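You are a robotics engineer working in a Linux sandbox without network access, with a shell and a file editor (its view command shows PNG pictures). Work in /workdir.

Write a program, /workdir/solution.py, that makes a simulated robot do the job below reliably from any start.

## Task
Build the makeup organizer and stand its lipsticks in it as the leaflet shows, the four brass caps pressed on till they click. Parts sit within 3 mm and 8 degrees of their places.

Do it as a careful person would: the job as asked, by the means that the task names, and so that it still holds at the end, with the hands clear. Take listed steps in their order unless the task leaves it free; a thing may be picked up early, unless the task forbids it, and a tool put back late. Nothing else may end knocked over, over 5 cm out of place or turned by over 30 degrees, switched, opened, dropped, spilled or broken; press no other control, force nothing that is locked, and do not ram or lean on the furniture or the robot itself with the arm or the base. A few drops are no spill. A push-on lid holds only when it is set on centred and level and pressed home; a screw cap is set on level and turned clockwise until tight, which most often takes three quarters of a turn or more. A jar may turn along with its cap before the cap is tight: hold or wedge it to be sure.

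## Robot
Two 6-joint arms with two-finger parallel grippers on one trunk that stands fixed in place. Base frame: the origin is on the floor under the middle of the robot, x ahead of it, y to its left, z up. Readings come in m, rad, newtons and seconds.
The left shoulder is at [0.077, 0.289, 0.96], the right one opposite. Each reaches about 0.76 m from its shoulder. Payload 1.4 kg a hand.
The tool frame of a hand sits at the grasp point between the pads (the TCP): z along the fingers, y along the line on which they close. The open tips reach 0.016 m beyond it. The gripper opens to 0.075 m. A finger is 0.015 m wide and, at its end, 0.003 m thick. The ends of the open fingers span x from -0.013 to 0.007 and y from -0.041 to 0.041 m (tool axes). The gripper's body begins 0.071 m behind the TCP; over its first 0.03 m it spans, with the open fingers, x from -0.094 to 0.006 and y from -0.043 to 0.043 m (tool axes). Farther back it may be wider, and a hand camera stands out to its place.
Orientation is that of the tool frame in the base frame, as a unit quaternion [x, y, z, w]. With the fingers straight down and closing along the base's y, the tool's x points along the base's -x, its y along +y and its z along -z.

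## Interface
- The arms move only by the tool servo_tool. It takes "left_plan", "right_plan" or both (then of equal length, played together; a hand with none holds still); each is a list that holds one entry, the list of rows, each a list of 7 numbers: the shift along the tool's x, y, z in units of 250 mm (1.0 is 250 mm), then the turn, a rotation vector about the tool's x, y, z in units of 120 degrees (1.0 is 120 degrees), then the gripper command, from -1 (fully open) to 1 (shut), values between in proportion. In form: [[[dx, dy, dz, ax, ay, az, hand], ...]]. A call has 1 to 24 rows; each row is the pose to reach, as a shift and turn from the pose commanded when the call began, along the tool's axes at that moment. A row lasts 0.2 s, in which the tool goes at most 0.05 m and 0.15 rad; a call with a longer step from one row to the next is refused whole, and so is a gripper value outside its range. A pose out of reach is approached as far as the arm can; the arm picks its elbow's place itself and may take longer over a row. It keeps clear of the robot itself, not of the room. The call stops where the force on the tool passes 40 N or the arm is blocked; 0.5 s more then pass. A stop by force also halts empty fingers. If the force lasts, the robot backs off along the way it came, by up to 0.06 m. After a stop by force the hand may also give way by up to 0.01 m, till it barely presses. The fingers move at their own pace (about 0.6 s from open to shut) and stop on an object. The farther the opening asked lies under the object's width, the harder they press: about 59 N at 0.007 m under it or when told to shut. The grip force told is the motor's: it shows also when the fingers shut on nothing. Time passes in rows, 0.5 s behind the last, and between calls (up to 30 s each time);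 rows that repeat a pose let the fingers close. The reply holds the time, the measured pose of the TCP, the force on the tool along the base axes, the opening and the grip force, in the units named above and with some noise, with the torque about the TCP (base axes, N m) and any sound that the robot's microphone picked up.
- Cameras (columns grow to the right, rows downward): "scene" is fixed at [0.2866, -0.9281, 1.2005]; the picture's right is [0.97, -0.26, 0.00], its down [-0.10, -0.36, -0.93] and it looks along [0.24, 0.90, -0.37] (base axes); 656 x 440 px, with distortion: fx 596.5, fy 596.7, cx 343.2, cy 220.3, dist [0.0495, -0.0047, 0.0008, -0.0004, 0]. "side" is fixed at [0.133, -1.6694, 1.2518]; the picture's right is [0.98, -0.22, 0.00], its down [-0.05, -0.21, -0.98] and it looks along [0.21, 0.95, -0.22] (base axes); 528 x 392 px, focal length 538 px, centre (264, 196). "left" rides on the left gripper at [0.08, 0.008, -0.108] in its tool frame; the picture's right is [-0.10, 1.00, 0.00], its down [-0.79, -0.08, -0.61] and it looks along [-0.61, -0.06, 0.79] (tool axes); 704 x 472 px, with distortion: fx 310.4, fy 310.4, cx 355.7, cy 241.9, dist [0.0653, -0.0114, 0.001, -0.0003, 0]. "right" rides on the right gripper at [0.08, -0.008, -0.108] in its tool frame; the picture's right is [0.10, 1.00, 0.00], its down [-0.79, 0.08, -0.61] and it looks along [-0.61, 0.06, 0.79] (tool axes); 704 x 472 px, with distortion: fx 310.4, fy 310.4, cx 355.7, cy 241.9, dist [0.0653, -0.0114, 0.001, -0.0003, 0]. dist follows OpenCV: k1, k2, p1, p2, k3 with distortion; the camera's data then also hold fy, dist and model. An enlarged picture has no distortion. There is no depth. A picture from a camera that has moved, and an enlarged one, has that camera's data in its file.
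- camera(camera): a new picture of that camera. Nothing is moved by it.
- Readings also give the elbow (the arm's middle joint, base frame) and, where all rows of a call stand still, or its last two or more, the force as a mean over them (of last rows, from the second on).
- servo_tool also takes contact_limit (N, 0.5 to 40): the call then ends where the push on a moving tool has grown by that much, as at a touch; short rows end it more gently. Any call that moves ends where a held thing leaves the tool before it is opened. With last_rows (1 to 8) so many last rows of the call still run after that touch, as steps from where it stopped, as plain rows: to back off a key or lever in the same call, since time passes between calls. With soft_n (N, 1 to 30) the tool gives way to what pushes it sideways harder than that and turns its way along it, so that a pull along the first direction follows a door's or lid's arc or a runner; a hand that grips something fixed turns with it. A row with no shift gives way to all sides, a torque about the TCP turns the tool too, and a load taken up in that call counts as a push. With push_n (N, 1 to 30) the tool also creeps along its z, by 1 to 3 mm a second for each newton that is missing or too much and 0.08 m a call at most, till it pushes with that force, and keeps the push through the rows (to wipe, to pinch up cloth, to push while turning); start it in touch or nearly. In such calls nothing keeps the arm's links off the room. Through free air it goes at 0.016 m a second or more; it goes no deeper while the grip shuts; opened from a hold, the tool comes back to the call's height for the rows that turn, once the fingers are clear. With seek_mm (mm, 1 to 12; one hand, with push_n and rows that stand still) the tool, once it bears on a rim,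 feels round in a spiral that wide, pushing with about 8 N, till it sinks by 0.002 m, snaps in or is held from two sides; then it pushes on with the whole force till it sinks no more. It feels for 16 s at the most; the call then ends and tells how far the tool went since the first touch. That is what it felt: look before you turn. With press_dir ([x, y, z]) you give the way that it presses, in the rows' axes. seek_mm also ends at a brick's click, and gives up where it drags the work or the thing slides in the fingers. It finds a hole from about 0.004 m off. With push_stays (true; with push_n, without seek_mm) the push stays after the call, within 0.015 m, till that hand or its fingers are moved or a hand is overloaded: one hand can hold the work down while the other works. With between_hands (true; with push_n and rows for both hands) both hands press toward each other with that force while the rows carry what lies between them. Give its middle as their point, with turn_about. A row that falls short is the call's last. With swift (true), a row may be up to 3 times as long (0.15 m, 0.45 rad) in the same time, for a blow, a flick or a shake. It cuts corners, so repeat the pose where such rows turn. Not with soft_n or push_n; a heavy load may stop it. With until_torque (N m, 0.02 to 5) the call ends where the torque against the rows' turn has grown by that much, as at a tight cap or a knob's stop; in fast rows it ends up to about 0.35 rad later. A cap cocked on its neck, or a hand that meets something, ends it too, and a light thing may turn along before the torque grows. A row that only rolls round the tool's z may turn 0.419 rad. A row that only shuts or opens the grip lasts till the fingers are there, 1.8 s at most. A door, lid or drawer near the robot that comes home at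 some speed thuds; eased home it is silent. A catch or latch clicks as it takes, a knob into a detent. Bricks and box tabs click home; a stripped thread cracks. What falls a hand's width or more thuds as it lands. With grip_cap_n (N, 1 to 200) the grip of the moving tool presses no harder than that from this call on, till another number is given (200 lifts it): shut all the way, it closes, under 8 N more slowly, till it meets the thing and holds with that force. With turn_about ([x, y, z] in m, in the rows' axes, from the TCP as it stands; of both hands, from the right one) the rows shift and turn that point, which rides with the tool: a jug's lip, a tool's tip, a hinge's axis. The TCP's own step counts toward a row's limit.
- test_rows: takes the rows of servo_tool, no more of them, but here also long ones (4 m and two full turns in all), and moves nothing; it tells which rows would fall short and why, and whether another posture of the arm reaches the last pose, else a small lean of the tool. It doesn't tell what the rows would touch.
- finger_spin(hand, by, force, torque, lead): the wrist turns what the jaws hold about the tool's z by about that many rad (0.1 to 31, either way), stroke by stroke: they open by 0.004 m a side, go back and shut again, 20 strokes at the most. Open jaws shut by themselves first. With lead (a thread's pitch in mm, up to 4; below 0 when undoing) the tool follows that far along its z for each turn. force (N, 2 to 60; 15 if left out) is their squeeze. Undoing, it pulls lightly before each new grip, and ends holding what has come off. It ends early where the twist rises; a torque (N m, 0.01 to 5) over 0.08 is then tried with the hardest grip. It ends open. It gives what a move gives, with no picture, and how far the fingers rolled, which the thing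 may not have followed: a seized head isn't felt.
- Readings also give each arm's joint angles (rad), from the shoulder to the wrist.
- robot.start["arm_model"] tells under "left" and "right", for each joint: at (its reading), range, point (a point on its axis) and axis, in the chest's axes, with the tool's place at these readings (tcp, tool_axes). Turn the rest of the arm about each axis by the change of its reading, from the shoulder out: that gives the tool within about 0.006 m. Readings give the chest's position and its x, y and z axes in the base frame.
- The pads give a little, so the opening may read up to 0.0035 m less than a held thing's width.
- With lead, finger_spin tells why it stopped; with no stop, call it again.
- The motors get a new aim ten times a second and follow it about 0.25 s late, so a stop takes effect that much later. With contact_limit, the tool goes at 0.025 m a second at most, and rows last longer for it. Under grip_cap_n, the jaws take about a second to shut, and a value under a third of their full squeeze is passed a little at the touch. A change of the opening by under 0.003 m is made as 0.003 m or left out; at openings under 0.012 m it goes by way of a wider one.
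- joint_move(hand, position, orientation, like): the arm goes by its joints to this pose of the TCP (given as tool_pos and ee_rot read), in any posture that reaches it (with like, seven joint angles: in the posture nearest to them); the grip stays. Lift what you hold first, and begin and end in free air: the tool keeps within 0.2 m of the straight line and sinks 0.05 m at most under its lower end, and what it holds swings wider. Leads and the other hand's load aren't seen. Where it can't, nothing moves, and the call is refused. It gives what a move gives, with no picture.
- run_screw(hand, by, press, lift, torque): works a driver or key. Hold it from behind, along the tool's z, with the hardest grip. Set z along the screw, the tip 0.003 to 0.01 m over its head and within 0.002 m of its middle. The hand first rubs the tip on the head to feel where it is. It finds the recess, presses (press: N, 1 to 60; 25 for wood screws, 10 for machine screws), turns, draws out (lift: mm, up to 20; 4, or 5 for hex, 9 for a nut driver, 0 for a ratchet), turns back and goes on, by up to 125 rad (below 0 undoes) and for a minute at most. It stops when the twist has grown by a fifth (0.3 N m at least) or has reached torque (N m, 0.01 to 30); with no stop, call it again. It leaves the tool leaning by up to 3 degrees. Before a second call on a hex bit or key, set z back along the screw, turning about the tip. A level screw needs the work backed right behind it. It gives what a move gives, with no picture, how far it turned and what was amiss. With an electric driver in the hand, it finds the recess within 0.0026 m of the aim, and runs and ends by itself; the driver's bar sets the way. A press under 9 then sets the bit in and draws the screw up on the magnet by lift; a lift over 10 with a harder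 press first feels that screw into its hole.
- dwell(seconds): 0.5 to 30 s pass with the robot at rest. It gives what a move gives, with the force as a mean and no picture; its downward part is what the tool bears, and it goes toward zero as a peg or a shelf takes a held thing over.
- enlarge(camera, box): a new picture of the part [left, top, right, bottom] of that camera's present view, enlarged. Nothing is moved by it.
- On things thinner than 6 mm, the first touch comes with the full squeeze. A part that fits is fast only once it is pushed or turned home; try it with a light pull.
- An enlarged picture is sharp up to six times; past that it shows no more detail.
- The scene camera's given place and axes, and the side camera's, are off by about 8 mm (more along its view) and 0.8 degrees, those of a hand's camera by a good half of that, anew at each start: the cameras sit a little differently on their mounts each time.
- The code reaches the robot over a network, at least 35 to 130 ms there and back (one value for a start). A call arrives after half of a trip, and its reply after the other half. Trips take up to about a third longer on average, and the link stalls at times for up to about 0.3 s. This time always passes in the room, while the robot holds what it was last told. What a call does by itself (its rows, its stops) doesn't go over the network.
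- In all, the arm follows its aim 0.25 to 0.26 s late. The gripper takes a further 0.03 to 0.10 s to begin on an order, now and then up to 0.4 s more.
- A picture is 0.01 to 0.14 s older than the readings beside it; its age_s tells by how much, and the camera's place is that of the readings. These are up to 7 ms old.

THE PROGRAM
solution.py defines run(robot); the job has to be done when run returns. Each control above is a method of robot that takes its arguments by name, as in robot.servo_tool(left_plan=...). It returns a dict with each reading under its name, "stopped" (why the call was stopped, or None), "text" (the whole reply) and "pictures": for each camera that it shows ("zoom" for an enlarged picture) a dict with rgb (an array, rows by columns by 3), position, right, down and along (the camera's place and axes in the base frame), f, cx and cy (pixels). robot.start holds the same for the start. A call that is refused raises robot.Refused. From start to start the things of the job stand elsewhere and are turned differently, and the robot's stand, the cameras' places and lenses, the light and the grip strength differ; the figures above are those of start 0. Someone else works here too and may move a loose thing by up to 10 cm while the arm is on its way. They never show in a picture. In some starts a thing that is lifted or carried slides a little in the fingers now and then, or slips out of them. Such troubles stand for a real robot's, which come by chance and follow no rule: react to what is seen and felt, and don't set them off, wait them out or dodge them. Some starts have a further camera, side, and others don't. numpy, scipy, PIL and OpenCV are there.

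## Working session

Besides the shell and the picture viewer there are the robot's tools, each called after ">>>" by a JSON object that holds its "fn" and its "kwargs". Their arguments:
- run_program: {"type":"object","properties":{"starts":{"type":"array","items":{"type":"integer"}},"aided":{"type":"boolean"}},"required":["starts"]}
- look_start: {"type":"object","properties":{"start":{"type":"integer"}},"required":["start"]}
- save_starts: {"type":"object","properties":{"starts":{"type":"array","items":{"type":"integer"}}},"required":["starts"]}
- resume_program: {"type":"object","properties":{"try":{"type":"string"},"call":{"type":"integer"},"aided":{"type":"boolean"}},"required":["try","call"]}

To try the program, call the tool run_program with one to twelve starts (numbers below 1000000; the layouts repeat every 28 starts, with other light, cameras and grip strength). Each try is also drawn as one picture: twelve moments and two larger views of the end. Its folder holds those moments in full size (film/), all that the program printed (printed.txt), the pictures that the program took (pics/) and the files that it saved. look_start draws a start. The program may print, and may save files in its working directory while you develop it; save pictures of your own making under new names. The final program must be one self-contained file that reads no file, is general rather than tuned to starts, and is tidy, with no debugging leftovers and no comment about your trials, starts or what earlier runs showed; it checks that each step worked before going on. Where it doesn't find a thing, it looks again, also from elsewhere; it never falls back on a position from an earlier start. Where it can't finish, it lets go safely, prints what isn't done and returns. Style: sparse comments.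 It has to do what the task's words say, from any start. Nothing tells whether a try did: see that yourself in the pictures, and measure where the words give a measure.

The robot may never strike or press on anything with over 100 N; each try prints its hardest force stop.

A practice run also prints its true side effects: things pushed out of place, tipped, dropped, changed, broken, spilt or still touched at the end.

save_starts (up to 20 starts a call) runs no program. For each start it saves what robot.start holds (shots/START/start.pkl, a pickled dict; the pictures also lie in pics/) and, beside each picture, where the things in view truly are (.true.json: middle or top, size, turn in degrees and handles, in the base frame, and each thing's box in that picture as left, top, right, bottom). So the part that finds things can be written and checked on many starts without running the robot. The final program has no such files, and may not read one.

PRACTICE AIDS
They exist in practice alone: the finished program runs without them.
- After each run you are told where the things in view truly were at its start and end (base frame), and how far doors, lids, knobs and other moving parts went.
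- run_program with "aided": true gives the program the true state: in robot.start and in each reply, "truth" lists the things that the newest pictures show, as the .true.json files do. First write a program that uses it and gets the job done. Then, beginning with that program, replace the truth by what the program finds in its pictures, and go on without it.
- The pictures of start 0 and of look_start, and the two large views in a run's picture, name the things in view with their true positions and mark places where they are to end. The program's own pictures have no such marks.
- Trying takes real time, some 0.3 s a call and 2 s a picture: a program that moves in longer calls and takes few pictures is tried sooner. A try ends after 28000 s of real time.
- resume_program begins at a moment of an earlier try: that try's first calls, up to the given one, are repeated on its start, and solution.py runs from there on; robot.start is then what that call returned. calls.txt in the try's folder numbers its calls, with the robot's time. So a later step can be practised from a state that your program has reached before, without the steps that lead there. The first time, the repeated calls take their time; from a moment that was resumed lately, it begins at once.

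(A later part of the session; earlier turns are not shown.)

```bash
cd /workdir; cat dev/src/d_arm.py
```

```text
# ---------------------------------------------------------------- the arms

LOW = np.array([-2.583, -1.536, .035, -1.536, .035, -2.059])
HIGH = np.array([3.019, 2.059, 3.054, 1.536, 3.107, 2.059])
ZERO = np.array([0, 0, 90, 90, 90, 0]) * DEG
UPPER_ARM, FOREARM, FOREARM_BEND = .264, np.hypot(.245, .06), np.arctan2(.06, .245)
STIFFNESS = np.array([80, 80, 80, 10, 10, 10])
FRICTION = np.array([6, 13.8, 8.8, 5.4, 7, 6]) * MM
BACKLASH = np.array([2.1, .6, 0, 0, .7, .6]) * MM
FINGERS_DOWN = np.diag([-1., 1, -1, 1])
OPEN = .075
LOOSE = (8, 8, 0, 0, 0, 8)


def tool_pose(p, yaw, tilt):
    """Fingers down, then tilted toward the direction yaw (degrees)."""
    return pose(p) @ spin(np.multiply(yaw, DEG)) @ turn(np.multiply.outer(tilt, -EY * DEG)) @ FINGERS_DOWN


def between(A, B, shares):
    d = twist(inv(A) @ B)
    return A @ pose(np.outer(shares, d[:3])) @ turn(np.outer(shares, d[3:]))


def picture_pose(picture):
    u, _, vt = np.linalg.svd(np.column_stack([picture[k] for k in ('right', 'down', 'along')]))
    return pose(picture['position'], u @ vt)


class Camera(Frame):
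    def __init__(self, belief, parent, T, sigma, name, picture):
        super().__init__(belief, parent, T, sigma)
        self.name, self.plain, self.samples, self.table_colour = name, View(picture, self), [], np.array([95., 115, 140])


class Body(Frame):
    def __init__(self, belief, name, shape, parent=None, T=I4):
        super().__init__(belief, parent, T)
        self.name, self.shape, self.known, self.yaws = name, shape, False, (-180, 180)
        self.sense, self.credit, self.play = 0, 0, LOOSE


class Arm:
    """Kinematics with the estimated errors, and moves that allow for the joints' friction and softness."""

    def __init__(self, scene, name):
        self.scene, self.name, self.side = scene, name, 1 if name == 'left' else -1
        belief, start, s = scene.belief, scene.robot.start, self.side
        self.axes = np.array([[0, 0, -s], EY, EY, EY, [s, 0, 0], [0, 0, s]], float)
        self.nominal = np.array([mm(60, 300 * s, 960), mm(20, 0, 0), mm(0, 0, 264), mm(245, 0, 60), mm(0, 0, -74), I4,
                                 mm(-44, 0, -166.3) @ FINGERS_DOWN])
        self.shoulder, self.links = self.nominal[0, :3, 3], []
        for T, axis, shift, lean, offset in zip(self.nominal, [*self.axes, EZ], (12, 3, 4, 4, 3, 3, 4),
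                                                (.8, .3, .4, .4, .4, .4, .4), (.8, .8, .8, 2.4, 2.4, 2.4, 0)):
            self.links.append(Frame(belief, self.links[-1] if self.links else None, T,
                                    [shift] * 3 + list(np.hypot(lean, offset * axis))))
        self.tool = self.links[-1]
        model = start['arm_model'][name]
        chest = pose(start['chest position'], np.transpose(start['chest axes']))
        mount = inv(chest @ pose(model['tcp'], np.transpose(model['tool_axes']))) @ picture_pose(start['pictures'][name])
        self.mount = pose(mount[:3, 3], Rotation.from_matrix(mount[:3, :3]).as_matrix())
        self.camera = Camera(belief, self.tool, self.mount, [3.5, 3.5, 7, .5, .5, .5], name, start['pictures'][name])
        self.fingers, self.aligned = Body(belief, 'fingers', FINGER_EDGES, self.tool), 0
        self.fingers.blur([.4, .4, .4, 1, 1, 1])
        self.reading, self.slack, self.way, self.bias = None, np.zeros(6), np.zeros(6), np.zeros(6)
        self.command, self.lost, self.squeeze, self.opening = None, True, 200, OPEN
        self.held, self.weight, self.sag = None, 0., np.zeros(6)
        self.read(start)

    def chain(self, q, links=None):
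        """Poses after each joint, and of the tool."""
        links = [link.local for link in self.links] if links is None else links
        joints, poses = turn((q - ZERO)[..., None] * self.axes), [I4]
        for j in range(6):
            poses.append(poses[-1] @ links[j] @ joints[..., j, :, :])
        return poses[1:] + [poses[-1] @ links[6]]

    def ideal_ik(self, T):
        x, z = T[..., :3, 0], T[..., :3, 2]
        wrist = T[..., :3, 3] - .1663 * z - .044 * x - self.shoulder
        bearing = np.arctan2(wrist[..., 1], wrist[..., 0])
        out, across = spin(bearing)[..., :3, 0], spin(bearing)[..., :3, 1]
        pitch = np.arctan2((z * out).sum(-1), -z[..., 2])
        u = (wrist * out).sum(-1) - .02 - .074 * np.sin(pitch)
        v = wrist[..., 2] + .074 * np.cos(pitch)
        span = np.hypot(u, v)
        d = span.clip(.05, UPPER_ARM + FOREARM - MM)
        q2 = np.arctan2(u, v) - np.arccos((d * d + UPPER_ARM ** 2 - FOREARM ** 2) / (2 * d * UPPER_ARM))
        q3 = np.arccos((d * d - UPPER_ARM ** 2 - FOREARM ** 2) / (2 * UPPER_ARM * FOREARM)) + FOREARM_BEND
        n = out * np.cos(pitch)[..., None] + EZ * np.sin(pitch)[..., None]
        roll = np.arctan2((np.cross(n, x) * z).sum(-1), -(n * x).sum(-1))
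        swing = np.arcsin((z * across).sum(-1).clip(-1, 1))
        q = np.stack([-self.side * bearing, q2, q3, np.pi - pitch - q2 - q3, np.pi / 2 + self.side * swing,
                      self.side * roll], -1)
        limits = np.minimum(q - LOW, HIGH - q) - [0, .05, .05, .05, .3, .05]
        return q, np.minimum(limits.min(-1), np.minimum(6 * (.509 - span), 3 * (span - .19)))

    def solve(self, T, rounds=4):
        """Joint angles that truly bring the tool to T, and the room left to the limits (negative: out of reach)."""
        q, room = self.ideal_ik(T)
        for _ in range(rounds):
            q, room = self.ideal_ik(self.chain(q, self.nominal)[6] @ inv(self.chain(q)[6]) @ T)
        return q, room

    def motion(self, q, point, links=None):
        """How each joint moves a point of the tool and turns the tool: (..., 6 joints, 6)."""
        P = self.chain(q, links)
        axes = np.stack([T[..., :3, :3] @ axis for T, axis in zip(P, self.axes)], -2)
        levers = np.stack([apply(P[6], point) - T[..., :3, 3] for T in P[:6]], -2)
        return np.concatenate([np.cross(axes, levers), axes], -1)

    def read(self, reply):
        """Merges the fine reading of the position with the coarse ones of the angles."""
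        q = np.array(reply[self.name + '_joint angles'])[[0, 1, 3, 4, 5, 6]]
        T, trust = self.chain(q, self.nominal)[6], np.repeat([12, 1], 3)
        turned = Rotation.from_quat(reply[self.name + '_ee_rot']) * Rotation.from_matrix(T[:3, :3].T)
        error = np.r_[reply[self.name + '_tool_pos'] - T[:3, 3], turned.as_rotvec()] * trust
        J = self.motion(q, np.zeros(3), self.nominal) * trust
        self.note(q + np.linalg.solve(J @ J.T + np.eye(6), J @ error))
        self.gap = reply[self.name + '_finger_gap']

    def note(self, reading):
        change = reading - (reading if self.reading is None else self.reading)
        self.slack = np.clip(self.slack + change, -BACKLASH, BACKLASH)
        self.reading, self.q = reading, reading - self.slack
        for link, axis, angle, moved in zip(self.links, self.axes, self.q - ZERO, abs(change)):
            link.joint = turn(axis * angle)
            link.blur(np.r_[0, 0, 0, axis * np.sqrt(.04 ** 2 * moved + .02 ** 2 * min(moved / .01, 1))])
        self.tool.blur(np.repeat([.5, .06], 3) * np.sqrt(np.linalg.norm(change)))

    def hand(self, T, gap):
        return [(FINGERS[k], T @ pose(EY * k * gap / 2)) for k in (1, -1)] + [(PALM, T)]

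    def balls(self, q):
        """Spheres (centre, radius) that enclose the arm."""
        P = self.chain(q)
        p = [T[..., :3, 3] for T in P]
        bend = apply(P[2], np.array([.06, 0, .06]))
        spheres = [(p[1] + (p[2] - p[1]) * s, .05) for s in np.linspace(0, 1, 6)]
        spheres += [(bend + (p[3] - bend) * s, .045) for s in np.linspace(0, 1, 6)]
        spheres += [(p[4], .045), (apply(P[3], np.array([.045, 0, -.074])), .042), (apply(P[6], np.array([-.044, 0, -.125])), .04)]
        return np.stack([np.concatenate([c, np.full(c.shape[:-1] + (1,), r)], -1) for c, r in spheres], -2)

    def give(self, q, force, point):
        """How far the joints yield when the tool exerts a force at one of its points."""
        return self.motion(q, point)[..., :3] @ force / STIFFNESS

    def send(self, commands, **options):
        poses, last = [], self.chain(self.command, self.nominal)[6]
        for T in self.chain(commands, self.nominal)[6]:
            d = twist(inv(last) @ T)
            n = int(max(np.linalg.norm(d[:3]) / .049, np.linalg.norm(d[3:]) / .147)) + 1
            poses.extend(between(last, T, np.arange(1, n + 1) / n))
            last = T
        last, self.command = self.chain(self.command, self.nominal)[6], commands[-1]
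        for k in range(0, len(poses), 24):
            rows = twist(inv(last) @ np.array(poses[k:k + 24])) / np.repeat([.25, 120 * DEG], 3)
            rows = np.c_[rows, np.full(len(rows), 1 - 2 * self.opening / OPEN)]
            reply = self.scene.call('servo_tool', **{self.name + '_plan': [rows.round(7).tolist()]}, **options)
            last = poses[k:k + 24][-1]
            if reply['stopped']:
                self.command, self.lost = self.reading, True
                raise Trouble(f'the {self.name} arm was stopped: {reply["stopped"]}')
        return reply

    def take_command(self):
        """After a stop the commanded pose is unknown; this sets it anew."""
        T = self.chain(self.reading + self.sag, self.nominal)[6]
        try:
            self.scene.call('joint_move', hand=self.name, position=T[:3, 3].tolist(),
                            orientation=Rotation.from_matrix(T[:3, :3]).as_quat().tolist())
            self.lost = False
        except self.scene.robot.Refused:
            pass
        self.command, self.bias = self.ideal_ik(T)[0], np.zeros(6)

    def play(self, path, push=None, point=np.zeros(3), rest=2, free=True):
        """Runs through the joint angles, one set a row. In free air the lag that is left is learnt."""
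        path = np.array(path)
        sag = np.zeros_like(path)
        if self.held:
            sag += self.give(path, EZ * self.weight, apply(self.held.local, self.held.shape.centre))
        if push is not None:
            sag += self.give(path, push, point)
        q, lag, travel, commands = self.q, self.command - self.q - self.sag, np.zeros(6), []
        for target, yielded in zip(path, sag):
            moves = abs(target - q) > .4 * MM
            way = np.where(moves, np.sign(target - q), self.way)
            travel = travel * (way == self.way) + abs(target - q) * moves
            self.way, q = way, np.where(moves, target, q)
            lag = np.where(moves, self.bias + way * FRICTION, lag)
            commands.append(q + lag + yielded)
        before, self.sag = self.q, sag[-1]
        reply = self.send(np.array(commands + commands[-1:] * rest))
        self.slack = np.where(travel > 10 * MM, self.way * BACKLASH, self.slack)
        self.q = self.reading - self.slack
        if free:
            seen = self.command - self.q - self.sag - self.way * FRICTION
            moved = (travel > 10 * MM) | ((self.q - before) * self.way > .7 * MM)
            stuck = ~moved & (travel > 0)
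            self.bias = np.where(moved, self.bias + .2 * (seen - self.bias), self.bias + stuck * .5 * self.way * np.minimum(travel, 2 * MM))
        return reply

    def glide(self, via, pace=1., **options):
        """Moves through the given joint angles, slowing toward the end."""
        via = np.array([self.q, *via])
        fine = np.vstack([np.linspace(a, b, 8, endpoint=False) for a, b in zip(via, via[1:])] + [via[-1:]])
        T = self.chain(fine)[6]
        d = twist(inv(T[:-1]) @ T[1:])
        rows = np.r_[0, np.cumsum(np.maximum(np.linalg.norm(d[:, :3], axis=1) / .04, np.linalg.norm(d[:, 3:], axis=1) / .125))]
        share = np.linspace(0, 1, int(rows[-1] / pace * 1.15) + 3)[1:]
        share = np.interp(share, [0, .75, 1], [0, .85, 1])
        return self.play(np.column_stack([np.interp(share * rows[-1], rows, x) for x in fine.T]), **options)

    def line(self, *targets, pace=.4, **options):
        """Moves the tool straight through the targets."""
        corners = [self.tool.pose(), *targets]
        q, room = self.solve(np.concatenate([between(a, b, np.arange(1, 7) / 6) for a, b in zip(corners, corners[1:])]))
        if room.min() < -.035:
            raise Trouble(f'out of the {self.name} arm\'s reach')
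        return self.glide(q, pace, **options)

    def grip(self, opening, squeeze=None):
        self.opening = float(np.clip(opening, 0, OPEN))
        options = {} if squeeze in (None, self.squeeze) else {'grip_cap_n': squeeze}
        self.squeeze = squeeze or self.squeeze
        return self.send(self.command[None], **options)
```

```bash
cd /workdir; cat dev/src/e_scene.py; cat dev/core.py dev/hook.py; cat /tmp/e.py; cat /tmp/t1.py
```

```text
# ---------------------------------------------------------------- the table and what is on it

ON_TABLE = np.array([1, 1, 0, 0, 0, 1])
IN_SLOT = (.4, 1, .2, .3, 1, .4)
LEANING = turn(EX * -30 * DEG)
HALF_TURNS = {BASE: spin(np.pi), DECK: spin(np.pi), DRAWER: mm(0, 15.2, 0) @ spin(np.pi)}
KNOB = np.array([[0, -58, 23], [4, -58, 23], [-4, -58, 23], [0, -58, 27]]) * MM


class Scene:
    def __init__(self, robot):
        self.robot, self.belief, self.arms, self.bodies = robot, Belief(), [], []
        self.arms = [Arm(self, name) for name in ('left', 'right')]
        self.fixed = [Camera(self.belief, None, picture_pose(picture), [10, 10, 18, .9, .9, .9], name, picture)
                      for name, picture in robot.start['pictures'].items() if name in ('scene', 'side')]
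        self.base, self.deck = self.add('base', BASE), self.add('deck', DECK)
        self.drawers = [self.add('drawer', DRAWER) for _ in range(2)]
        self.leaflet = self.add('leaflet', LEAFLET)
        self.leaflet.yaws = -125, -55
        self.racks = [self.add('wall rack', WALL_RACK), self.add('mirror rack', MIRROR_RACK)]
        self.walls = [self.add('wall', WALL, self.racks[0], x) for x in (0, 45, 90)]
        self.shorts = [self.add('short divider', SHORT, self.racks[0], x) for x in (130, 170)]
        self.long, self.mirror = self.add('long divider', LONG, self.racks[1], 0), self.add('mirror', MIRROR, self.racks[1], 40)
        self.cup = self.add('cup', CUP)
        self.lipsticks = [self.add(colour + ' lipstick', lipstick_shape(colour)) for colour in ('red', 'purple', 'orange')]
        self.caps = [self.add('cap', CAP) for _ in range(4)]

    def add(self, name, shape, rack=None, x=0):
        body = Body(self.belief, name, shape)
        if rack:
            across = spin(-90 * DEG * (shape.high[0] > shape.high[1]))
            body.put(rack, mm(x, 0, 5) @ across, IN_SLOT, inv(across) @ mm(0, 0, 5))
            body.play = (1, 3, .3, .5, 5, 1) if across[0, 0] > .5 else (3, 1, .3, 5, .5, 1)
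        self.bodies.append(body)
        return body

    def family(self, body):
        return [body] + [b for child in self.bodies if child.parent is body for b in self.family(child)]

    def call(self, name, **arguments):
        reply = getattr(self.robot, name)(**arguments)
        if 'left_tool_pos' in reply:
            for arm in self.arms:
                arm.read(reply)
        return reply

    def shoot(self, camera):
        picture = self.call('camera', camera=camera.name)['pictures'][camera.name]
        for arm in self.arms:
            if arm.camera is camera:
                arm.note(arm.ideal_ik(picture_pose(picture) @ inv(arm.mount))[0])
        view = View(picture, camera)
        if len(camera.samples) < 4:
            grid = np.stack(np.meshgrid(np.linspace(.36, .74, 30), np.linspace(-.5, .6, 60), TABLE), -1).reshape(-1, 3)
            grid = grid[~hidden(camera.pose()[:3, 3], grid, *self.blockers())]
            rgb = view.at(view.image * view.valid[..., None], view.project(apply(inv(camera.pose()), grid)))
            camera.samples.append(rgb[rgb.min(1) > 10])
            rgb = np.vstack(camera.samples)
            if len(rgb) > 30:
                blue = rgb[:, 2] / rgb[:, 0]
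                camera.table_colour = np.median(rgb[blue > .93 * np.percentile(blue, 75)], axis=0)
        return view

    def blockers(self):
        others = [(b, b.shape, b.pose(), .7 * MM) for b in self.bodies if b.known] + [(None, PEDESTAL, I4, 5 * MM)]
        for arm in self.arms:
            others += [(arm.fingers, shape, T, MM) for shape, T in arm.hand(arm.tool.pose(), arm.gap)]
        return others, np.vstack([arm.balls(arm.q) for arm in self.arms])

    def open_pixels(self, view):
        """Mask of the pixels that nothing known accounts for."""
        others, balls = self.blockers()
        eye = view.camera.pose()[:3, 3]
        cube = Shape('dark', hulls=[list(itertools.product((-45, 45), repeat=3))])
        arms = [(cube, pose(b[:3])) for b in balls if np.linalg.norm(b[:3] - eye) > .2]
        return view.valid > view.cover([(shape, T) for _, shape, T, _ in others] + arms, 4)

    def guesses(self, view, body, free, rest):
        """Poses on the table at which the body and what it carries would fill a patch of their colours."""
        family, back = self.family(body), inv(view.camera.pose())
        places = [rest @ inv(body.pose()) @ b.pose() for b in family]
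        inner = [apply(T, b.shape.inner[:12 + 48 // len(family)]) for b, T in zip(family, places)]
        hull = np.vstack([apply(T, b.shape.bulk) for b, T in zip(family, places)])
        hull = hull[ConvexHull(hull).vertices]
        hull, centre, size = hull[thin(len(hull), 24)], np.vstack(inner).mean(0), np.linalg.norm(np.vstack(inner).std(0))
        likes = [view.like(b.shape.colour) * free for b in family]
        fills = [(like - .8 * view.like('table') - .3) * free for like in likes]
        around = np.max(likes, axis=0) / min(len(family), 2) + (1 - view.like('table')) * free * (.4 if body.shape is CAP else .1)
        turns = rest is not I4 or len(body.shape.boxes) > 0
        count, Z = 6000 // len(family) if turns else 600, np.zeros((0, 3))
        for like, points in zip(likes, inner):
            u = np.argwhere(cv2.blur(like, (3, 3)) > .6)[:, ::-1]
            if len(u):
                yaw = RANDOM.uniform(*body.yaws, count) * DEG * turns
                point = points[RANDOM.integers(len(points), size=count)]
                P = view.ground(u[RANDOM.integers(len(u), size=count)], TABLE + point[:, 2:])
                Z = np.r_[Z, np.c_[(P - np.einsum('nij,nj->ni', spin(yaw)[:, :3, :3], point - centre))[:, :2], yaw]]
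        rose = spin(np.arange(16) * 22.5 * DEG)[:, :2, 0]

        def placed(Z):
            return pose(np.c_[Z[:, :2], np.full(len(Z), TABLE)]) @ spin(Z[:, 2]) @ pose(-centre * [1, 1, 0])

        def best(Z, margin, most):
            Z = Z[(Z[:, 0] > .2) & (Z[:, 0] < .86 + centre[2]) & (abs(Z[:, 1]) < .85) & (abs(Z[:, 2] / DEG - np.mean(body.yaws)) < np.ptp(body.yaws) * .7)]
            T, kept = back @ placed(Z), []
            rim = view.project(apply(T, hull))
            rim = np.take_along_axis(rim, (rim @ rose.T).argmax(1)[..., None], 1)
            rim = np.concatenate([rim + margin * rose, (rim + np.roll(rim, 1, 1)) / 2 + margin * unit(rose + np.roll(rose, 1, 0))], 1)
            values = np.hstack([view.at(fill, view.project(apply(T, points))) for fill, points in zip(fills, inner)])
            score = values.mean(1) / np.maximum((values != 0).mean(1), .6) / .7 - view.at(around, rim).mean(1)
            while len(kept) < most and score.max(initial=0) > .05:
                z = Z[score.argmax()]
                kept.append([*z, score.max()])
                score[(np.linalg.norm(Z[:, :2] - z[:2], axis=1) < size) & (abs(wrap(Z[:, 2] - z[2])) < 40 * DEG)] = -9
            return np.reshape(kept, (-1, 4))

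        Z = best(Z, 5, 10)
        for share in (.2, .1, .04):
            noise = RANDOM.normal(size=(120, 1, 3)) * share * [size, size, turns] * (np.arange(120) > 0)[:, None, None]
            Z = best((Z[:, :3] + noise).reshape(-1, 3), 3, 8)
        return [(z[3], T @ rest) for z, T in zip(Z, placed(Z)) if z[3] > max(.3, .7 * Z[0, 3])]

    def find(self, view, body, rests=(I4,)):
        """Looks for a body anywhere on the table."""
        family = self.family(body)
        before, saved, results = (body.parent, body.known), self.belief.save(), []
        for b in family:
            b.known = False
        free = self.open_pixels(view)
        guesses = [(*guess, rest) for rest in rests for guess in self.guesses(view, body, free, rest)]
        for b in family:
            b.known = True
        for score, T, rest in sorted(guesses, key=lambda g: -g[0])[:4]:
            self.belief.restore(saved)
            lean = 30 if body is self.leaflet else 1
            body.put(None, T, [100, 100, .2 * lean, .1 * lean, .1 * lean, 60 * bool(len(body.shape.boxes))], inv(rest))
            fit = Fit(view, family, self.blockers)
            found = fit.run(.58, 8) and fit.evidence > min(body.shape.radius * 700, 45)
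            log('   guess', body.name, round(score, 2), T[:2, 3], round(heading(T) / DEG), found, round(fit.quality, 2), fit.count, round(fit.evidence))
            if found:
                results.append((fit.evidence * score, self.belief.save()))
        self.belief.restore(max(results, key=lambda r: r[0])[1] if results else saved)
        if results:
            body.sense, body.credit = 0, 1
            self.check_sense(view, body)
        else:
            body.parent = before[0]
            for b in family:
                b.known = before[1]
        return bool(results)

    def check_sense(self, view, body):
        """Weighs a body's pose against the one turned half round, which looks much the same."""
        if body.shape not in HALF_TURNS or body.sense > 60:
            return
        saved, evidence = self.belief.save(), []
        for T in (I4, HALF_TURNS[body.shape]):
            body.shift(T)
            body.blur(ON_TABLE)
            fit = Fit(view, [body], self.blockers)
            fit.run()
            knob = view.project(apply(inv(view.camera.pose()) @ body.pose(), KNOB))
            shows = body.shape is DRAWER and ~body.shape.hides(apply(inv(body.pose()), view.camera.pose()[:3, 3]), KNOB - EY * 4 * MM)
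            evidence.append(fit.evidence + 10 * (view.at((view.like('gold') - .4 * view.like('pink') - .4 * view.like('table')) * view.valid, knob) * shows).sum())
            self.belief.restore(saved)
        body.sense += evidence[0] - evidence[1]
        log('   sense', body.name, np.round(evidence), round(body.sense))
        if body.sense < 0:
            body.shift(HALF_TURNS[body.shape])
            body.blur(ON_TABLE)
            body.sense *= -1

    def refit(self, view, body, doubt):
        saved = self.belief.save()
        body.blur(doubt)
        if Fit(view, [b for b in self.family(body) if b.known], self.blockers).run(.55):
            return True
        self.belief.restore(saved)
        return False

    def look(self, camera):
        """Takes a picture and fits what is known to it. Gives the view and the bodies that were confirmed."""
        view = self.shoot(camera)
        for arm in self.arms:
            if arm.camera is camera and arm.aligned < 2 and arm.gap > .074:
                arm.aligned += bool(Fit(view, [arm.fingers], lambda: ([], np.zeros((0, 4)))).run(.6))
                log('  fingers', arm.aligned, twist(inv(arm.mount) @ camera.local) / np.repeat([MM, DEG], 3))
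        C = np.array([apply(inv(camera.pose()) @ b.pose(), b.shape.centre) for b in self.bodies])
        shown = [b for b, c, u in zip(self.bodies, C, view.project(C)) if b.known and c[2] > 0 and b is not self.leaflet
                 and (abs(u - [view.w / 2, view.h / 2]) < np.array([view.w, view.h]) / 2 + b.shape.radius / c[2] * view.f).all()]
        saved, fit = self.belief.save(), Fit(view, shown, self.blockers)
        if not shown or not fit.run(0):
            return view, []
        log('  look', camera.name, 'surprise %.1f' % fit.surprise, ' '.join('%s %.2f/%d' % (b.name[:8], q, n) for b, q, n in zip(shown, fit.qualities, fit.amounts) if n))
        seen = [b for b, q, n in zip(shown, fit.qualities, fit.amounts) if q > .5 and n > 6]
        missed = [(b, n) for b, q, n in zip(shown, fit.qualities, fit.amounts) if q <= .5 and n > 12]
        if missed:
            self.belief.restore(saved)
            if seen and not Fit(view, seen, self.blockers).run():
                seen = []
        for body, amount in missed:
            if body.known and self.refit(view, body, body.play):
                seen.append(body)
                log('   refit', body.name)
            elif body.parent is None and amount > body.shape.radius * 1300:
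                body.credit -= 1
                log('   missed', body.name, body.credit)
                if body.credit <= 0:
                    for b in self.family(body):
                        b.known = False
        for body in seen:
            body.credit = min(body.credit + 1, 2)
            self.check_sense(view, body)
        return view, seen
# loads the current sources into one namespace for offline work
import glob, pickle, cv2, numpy as np
def load_src(upto='z'):
    ns = {}
    for f in sorted(glob.glob('/workdir/dev/src/*.py')):
        if f.split('/')[-1][0] <= upto: exec(compile(open(f).read(), f, 'exec'), ns)
    return ns
def tape(run, pictures=True):
    out = []
    with open(f'/workdir/runs/{run}/tape.pkl', 'rb') as f:
        while True:
            try: n, kw, r = pickle.load(f)
            except EOFError: break
            if pictures and isinstance(r, dict):
                for p in r['pictures'].values(): p['rgb'] = cv2.imdecode(p['rgb'], 1)
            out.append((n, kw, r))
    return out
np.set_printoptions(precision=2, suppress=True, linewidth=220)
class Replay:
    class Refused(Exception): pass
    def __init__(s, run):
        s.tape = tape(run); s.start = s.tape[0][2]; s.k = 0
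    def __getattr__(s, name):
        def call(**kw):
            s.k += 1; n, _, r = s.tape[s.k]; assert n == name, (n, name); return r
        return call
def overlay(ns, view, bodies, S, scale=1, colour=(0,255,0)):
    im = cv2.resize(view.image.astype(np.uint8)[..., ::-1].copy(), None, fx=scale, fy=scale, interpolation=cv2.INTER_CUBIC)
    bodies = list(bodies)
    if not bodies: return im
    f = ns['Fit'](view, bodies, S.blockers); f.sample()
    if f.count:
        f.linearise(); o, w = view.match(f.u, f.normal, f.rim, f.colours, 1.2)
        for u, k in zip(f.u, w): cv2.circle(im, tuple(np.rint(((u + .5) * scale - .5) * 8).astype(int)), 6, colour if k > .4 else (0,0,255), -1, cv2.LINE_AA, 3)
    return im
def sheet(name, ims, cols, w=640):
    h = int(w * 472 / 704); ims = [cv2.resize(i, (w, h), interpolation=cv2.INTER_AREA) for i in ims]
    while len(ims) % cols: ims.append(ims[0] * 0)
    cv2.imwrite(name, np.vstack([np.hstack(ims[i:i + cols]) for i in range(0, len(ims), cols)]))
# ---- development harness (not part of the final program)
import os as _os, pickle as _pickle, time as _time, zlib as _zlib
np.set_printoptions(precision=2, suppress=True, linewidth=220)
class Recorder:
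    def __init__(s, robot):
        s.robot, s.start, s.Refused, s.n = robot, robot.start, robot.Refused, 0
        s.file = open('tape.pkl', 'wb'); s.keep('start', {}, robot.start)
    def keep(s, name, kw, r):
        if isinstance(r, dict):
            r = dict(r); r['pictures'] = {c: {**p, 'rgb': cv2.imencode('.png', p['rgb'], [cv2.IMWRITE_PNG_COMPRESSION, 1])[1]} for c, p in r['pictures'].items()}
        _pickle.dump((name, kw, r), s.file); s.file.flush()
    def __getattr__(s, name):
        def call(**kw):
            try: r = getattr(s.robot, name)(**kw)
            except s.Refused as e: s.keep(name, kw, str(e)); log('REFUSED', name, e); raise
            s.n += 1; s.keep(name, kw, r)
            if 'truth' in r: s.truth = r['truth']
            return r
        return call
_log = []
def log(*a):
    if not _log: _log.append(open('log.txt', 'w'))
    print(*a, file=_log[0], flush=True)
def run(robot):
    robot=Recorder(robot); S=Scene(robot); data=[]
    for arm in S.arms: arm.take_command()
    for arm in S.arms:
        s=arm.side
        for k,(x,y,z,yaw,tilt) in enumerate([(.33,.14,.98,-10,0),(.50,.14,.98,-15,18),(.50,.46,.98,15,18),(.33,.46,.98,10,0)]):
            q,room=arm.solve(tool_pose([x,y*s,z],yaw*s,tilt))
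            arm.opening=OPEN*(k==0); r=arm.glide([q]); log(arm.name,room,(arm.q-q)*1e3,arm.bias*1e3); S.shoot(arm.camera)
    S.shoot(S.fixed[0])
    arm=S.arms[1]; rng=np.random.default_rng(1)
    for k in range(5):
        T=tool_pose([rng.uniform(.45,.6),rng.uniform(-.3,0),.93],rng.uniform(-10,30),rng.uniform(20,40))
        def show(tag,T):
            E=twist(pose(-T[:3,3])@arm.tool.pose()@inv(T)@pose(T[:3,3])); log(tag,E[:3]*1e3,E[3:]/DEG,(arm.q-arm.solve(T)[0])*1e3,arm.bias*1e3)
        arm.glide([arm.solve(mm(0,0,20)@T)[0]]); show('glide',mm(0,0,20)@T)
        arm.line(T); show('down ',T)
        for i in range(3):
            arm.play([arm.solve(T)[0]]); show('fix  ',T)
        T=mm(0,0,-5)@T; arm.line(T,pace=.05); show('5mm  ',T)
        T=mm(1,-1,0)@T; arm.play([arm.solve(T)[0]]); show('1mm  ',T)
        S.call('dwell',seconds=1); show('dwell',T)
import sys,time; sys.path.insert(0,'/workdir/dev')
from core import *
import truth
ns=load_src(); globals().update(ns); verbose='-v' in sys.argv
ns['log']=lambda *a: verbose and print(*a)
for s in [int(x) for x in sys.argv[1:] if x.isdigit()]:
    R=Replay(f'009_start{s}'); S=Scene(R); ims=[]; t0=time.time()
    while R.k+1<len(R.tape):
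        n,kw,r=R.tape[R.k+1]
        if n!='camera': S.call(n); continue
        cam={c.name:c for c in [a.camera for a in S.arms]+S.fixed}[kw['camera']]
        view,seen=S.look(cam)
        for b in S.bodies:
            if not b.known and b.parent is None:
                if S.find(view,b,[LEANING] if b is S.leaflet else [I4]) and verbose: print('FOUND',b.name)
        ims.append(overlay(ns,view,[b for b in S.bodies if b.known]+[a.fingers for a in S.arms if a.gap>.07 and a.camera is cam],S))
        if cam.name=='scene': break
    sheet(f'/tmp/m{s}.png',ims,3)
    tr=truth.things(s); print('start',s,'time %.1f'%(time.time()-t0))
    key={'base':'base','deck':'deck','wall':'wall','short divider':'short','long divider':'long','mirror':'mirror','drawer':'drawer','cup':'cup','red lipstick':'red','purple lipstick':'purple','orange lipstick':'orange','cap':'cap'}
    out=[]
    for b in S.bodies:
        if not b.known: out.append(b.name+' MISSING'); continue
        c=apply(b.pose(),b.shape.centre)
        if b.name in key:
            t=min((t for t in tr if key[b.name] in t['name']),key=lambda t:np.linalg.norm(c-t['centre']))
            out.append('%s %s %s'%(b.name[:6],((c-t['centre'])*1e3).round().astype(int),round(wrap(heading(b.pose())-t['yaw']*DEG)/DEG) if len(b.shape.boxes) else ''))
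        else: out.append('%s %s %d'%(b.name,b.pose()[:2,3],heading(b.pose())/DEG))
    print('; '.join(out))
    X=[];Y=[]
    for b in [S.base,S.deck,S.cup,S.mirror,S.long]+S.lipsticks:
        if b.known: X.append(apply(b.pose(),b.shape.centre)); Y.append([t for t in tr if key[b.name] in t['name']][0]['centre'])
    X=np.array(X);Y=np.array(Y); a=(X-X.mean(0))[:,:2]@[1,1j]; b=(Y-Y.mean(0))[:,:2]@[1,1j]; G=pose(Y.mean(0)*[1,1,0])@spin(np.angle((b*a.conj()).sum()))@pose(-X.mean(0)*[1,1,0])
    print('ALIGN rms',((apply(G,X)-Y)*1e3).std(0),'leaflet z/lean',S.leaflet.pose()[2,3].round(3),np.arcsin(S.leaflet.pose()[2,1]).round(2))
    for a in S.arms: print('ALIGN',a.name,*[(twist(inv(T)@(G if k==0 else I4)@l.local)/np.repeat([MM,DEG],3)).round(1 if k>2 else 1) for k,(T,l) in enumerate(zip(a.nominal,a.links)) if k<5])
```

```bash
cd /workdir; ls runs pics shots | head -100; ls start0/pics; ls /tmp/*.png | head -80; cat dev/truth.py; cat dev/mont.py
```

```text
pics:

runs:
003_start10
004_start0
005_start0
005_start28
006_start0
007_start0
007_start15
007_start3
007_start4
008_start10
008_start15
009_start1
009_start11
009_start12
009_start20
009_start21
009_start4
009_start6
009_start7

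shots:
0
1
10
11
12
13
14
15
16
17
18
19
2
20
21
22
23
24
25
26
27
28
29
3
30
31
32
33
34
35
36
37
38
39
4
5
6
7
8
9
000_left.json
000_left.png
000_right.json
000_right.png
000_scene.json
000_scene.png
000_side.json
000_side.png
/tmp/a.png
/tmp/leaf.png
/tmp/m.png
/tmp/m1.png
/tmp/m11.png
/tmp/m12.png
/tmp/m2.png
/tmp/m20.png
/tmp/m21.png
/tmp/m4.png
/tmp/m6.png
/tmp/m7.png
/tmp/m_scene0.png
/tmp/m_scene1.png
import json,glob,pickle,numpy as np
def things(s):
    d={}
    for f in glob.glob(f'/workdir/shots/{s}/pics/*.true.json'):
        for t in json.load(open(f))['things']:
            d[(t['name'],tuple(t.get('centre',t.get('top',[]))))]=t
    return [d[k] for k in sorted(d)]
if __name__=='__main__':
    for s in range(40):
        T=things(s)
        def g(n): return ' '.join('(%.2f %.2f %d)'%(t['centre'][0],t['centre'][1],t['yaw']) for t in T if n in t['name'])
        def h(n): return ' '.join('(%.2f %.2f)'%(t['centre'][0],t['centre'][1]) for t in T if n in t['name'])
        w=[t for t in T if 'wall' in t['name']]
        print(s,'B',g('base'),'D',g('deck'),'W',np.mean([t['centre'][:2] for t in w],0).round(2),w[0]['yaw'],'M',g('mirror'),'dr',g('drawer'),'cup',h('cup'),'L',h('lip'),'c',h('cap'),set(t['name'] for t in T)-set(t['name'] for t in things(0)) or '',set(t['foot_top_z'][0] for t in T if 'base' in t['name']))
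import sys,cv2,numpy as np,os
# mont.py out cols width files...
out,cols,w=sys.argv[1],int(sys.argv[2]),int(sys.argv[3]); fs=sys.argv[4:]
ims=[]
for f in fs:
    im=cv2.imread(f); h=int(w*472/704)
    im=cv2.resize(im,(w,h),interpolation=cv2.INTER_AREA if im.shape[1]>w else cv2.INTER_CUBIC)
    cv2.putText(im,os.path.basename(f)[:-4],(4,14),0,.5,(0,255,255),1,cv2.LINE_AA); ims.append(im)
while len(ims)%cols: ims.append(ims[0]*0)
cv2.imwrite(out,np.vstack([np.hstack(ims[i:i+cols]) for i in range(0,len(ims),cols)]))
```

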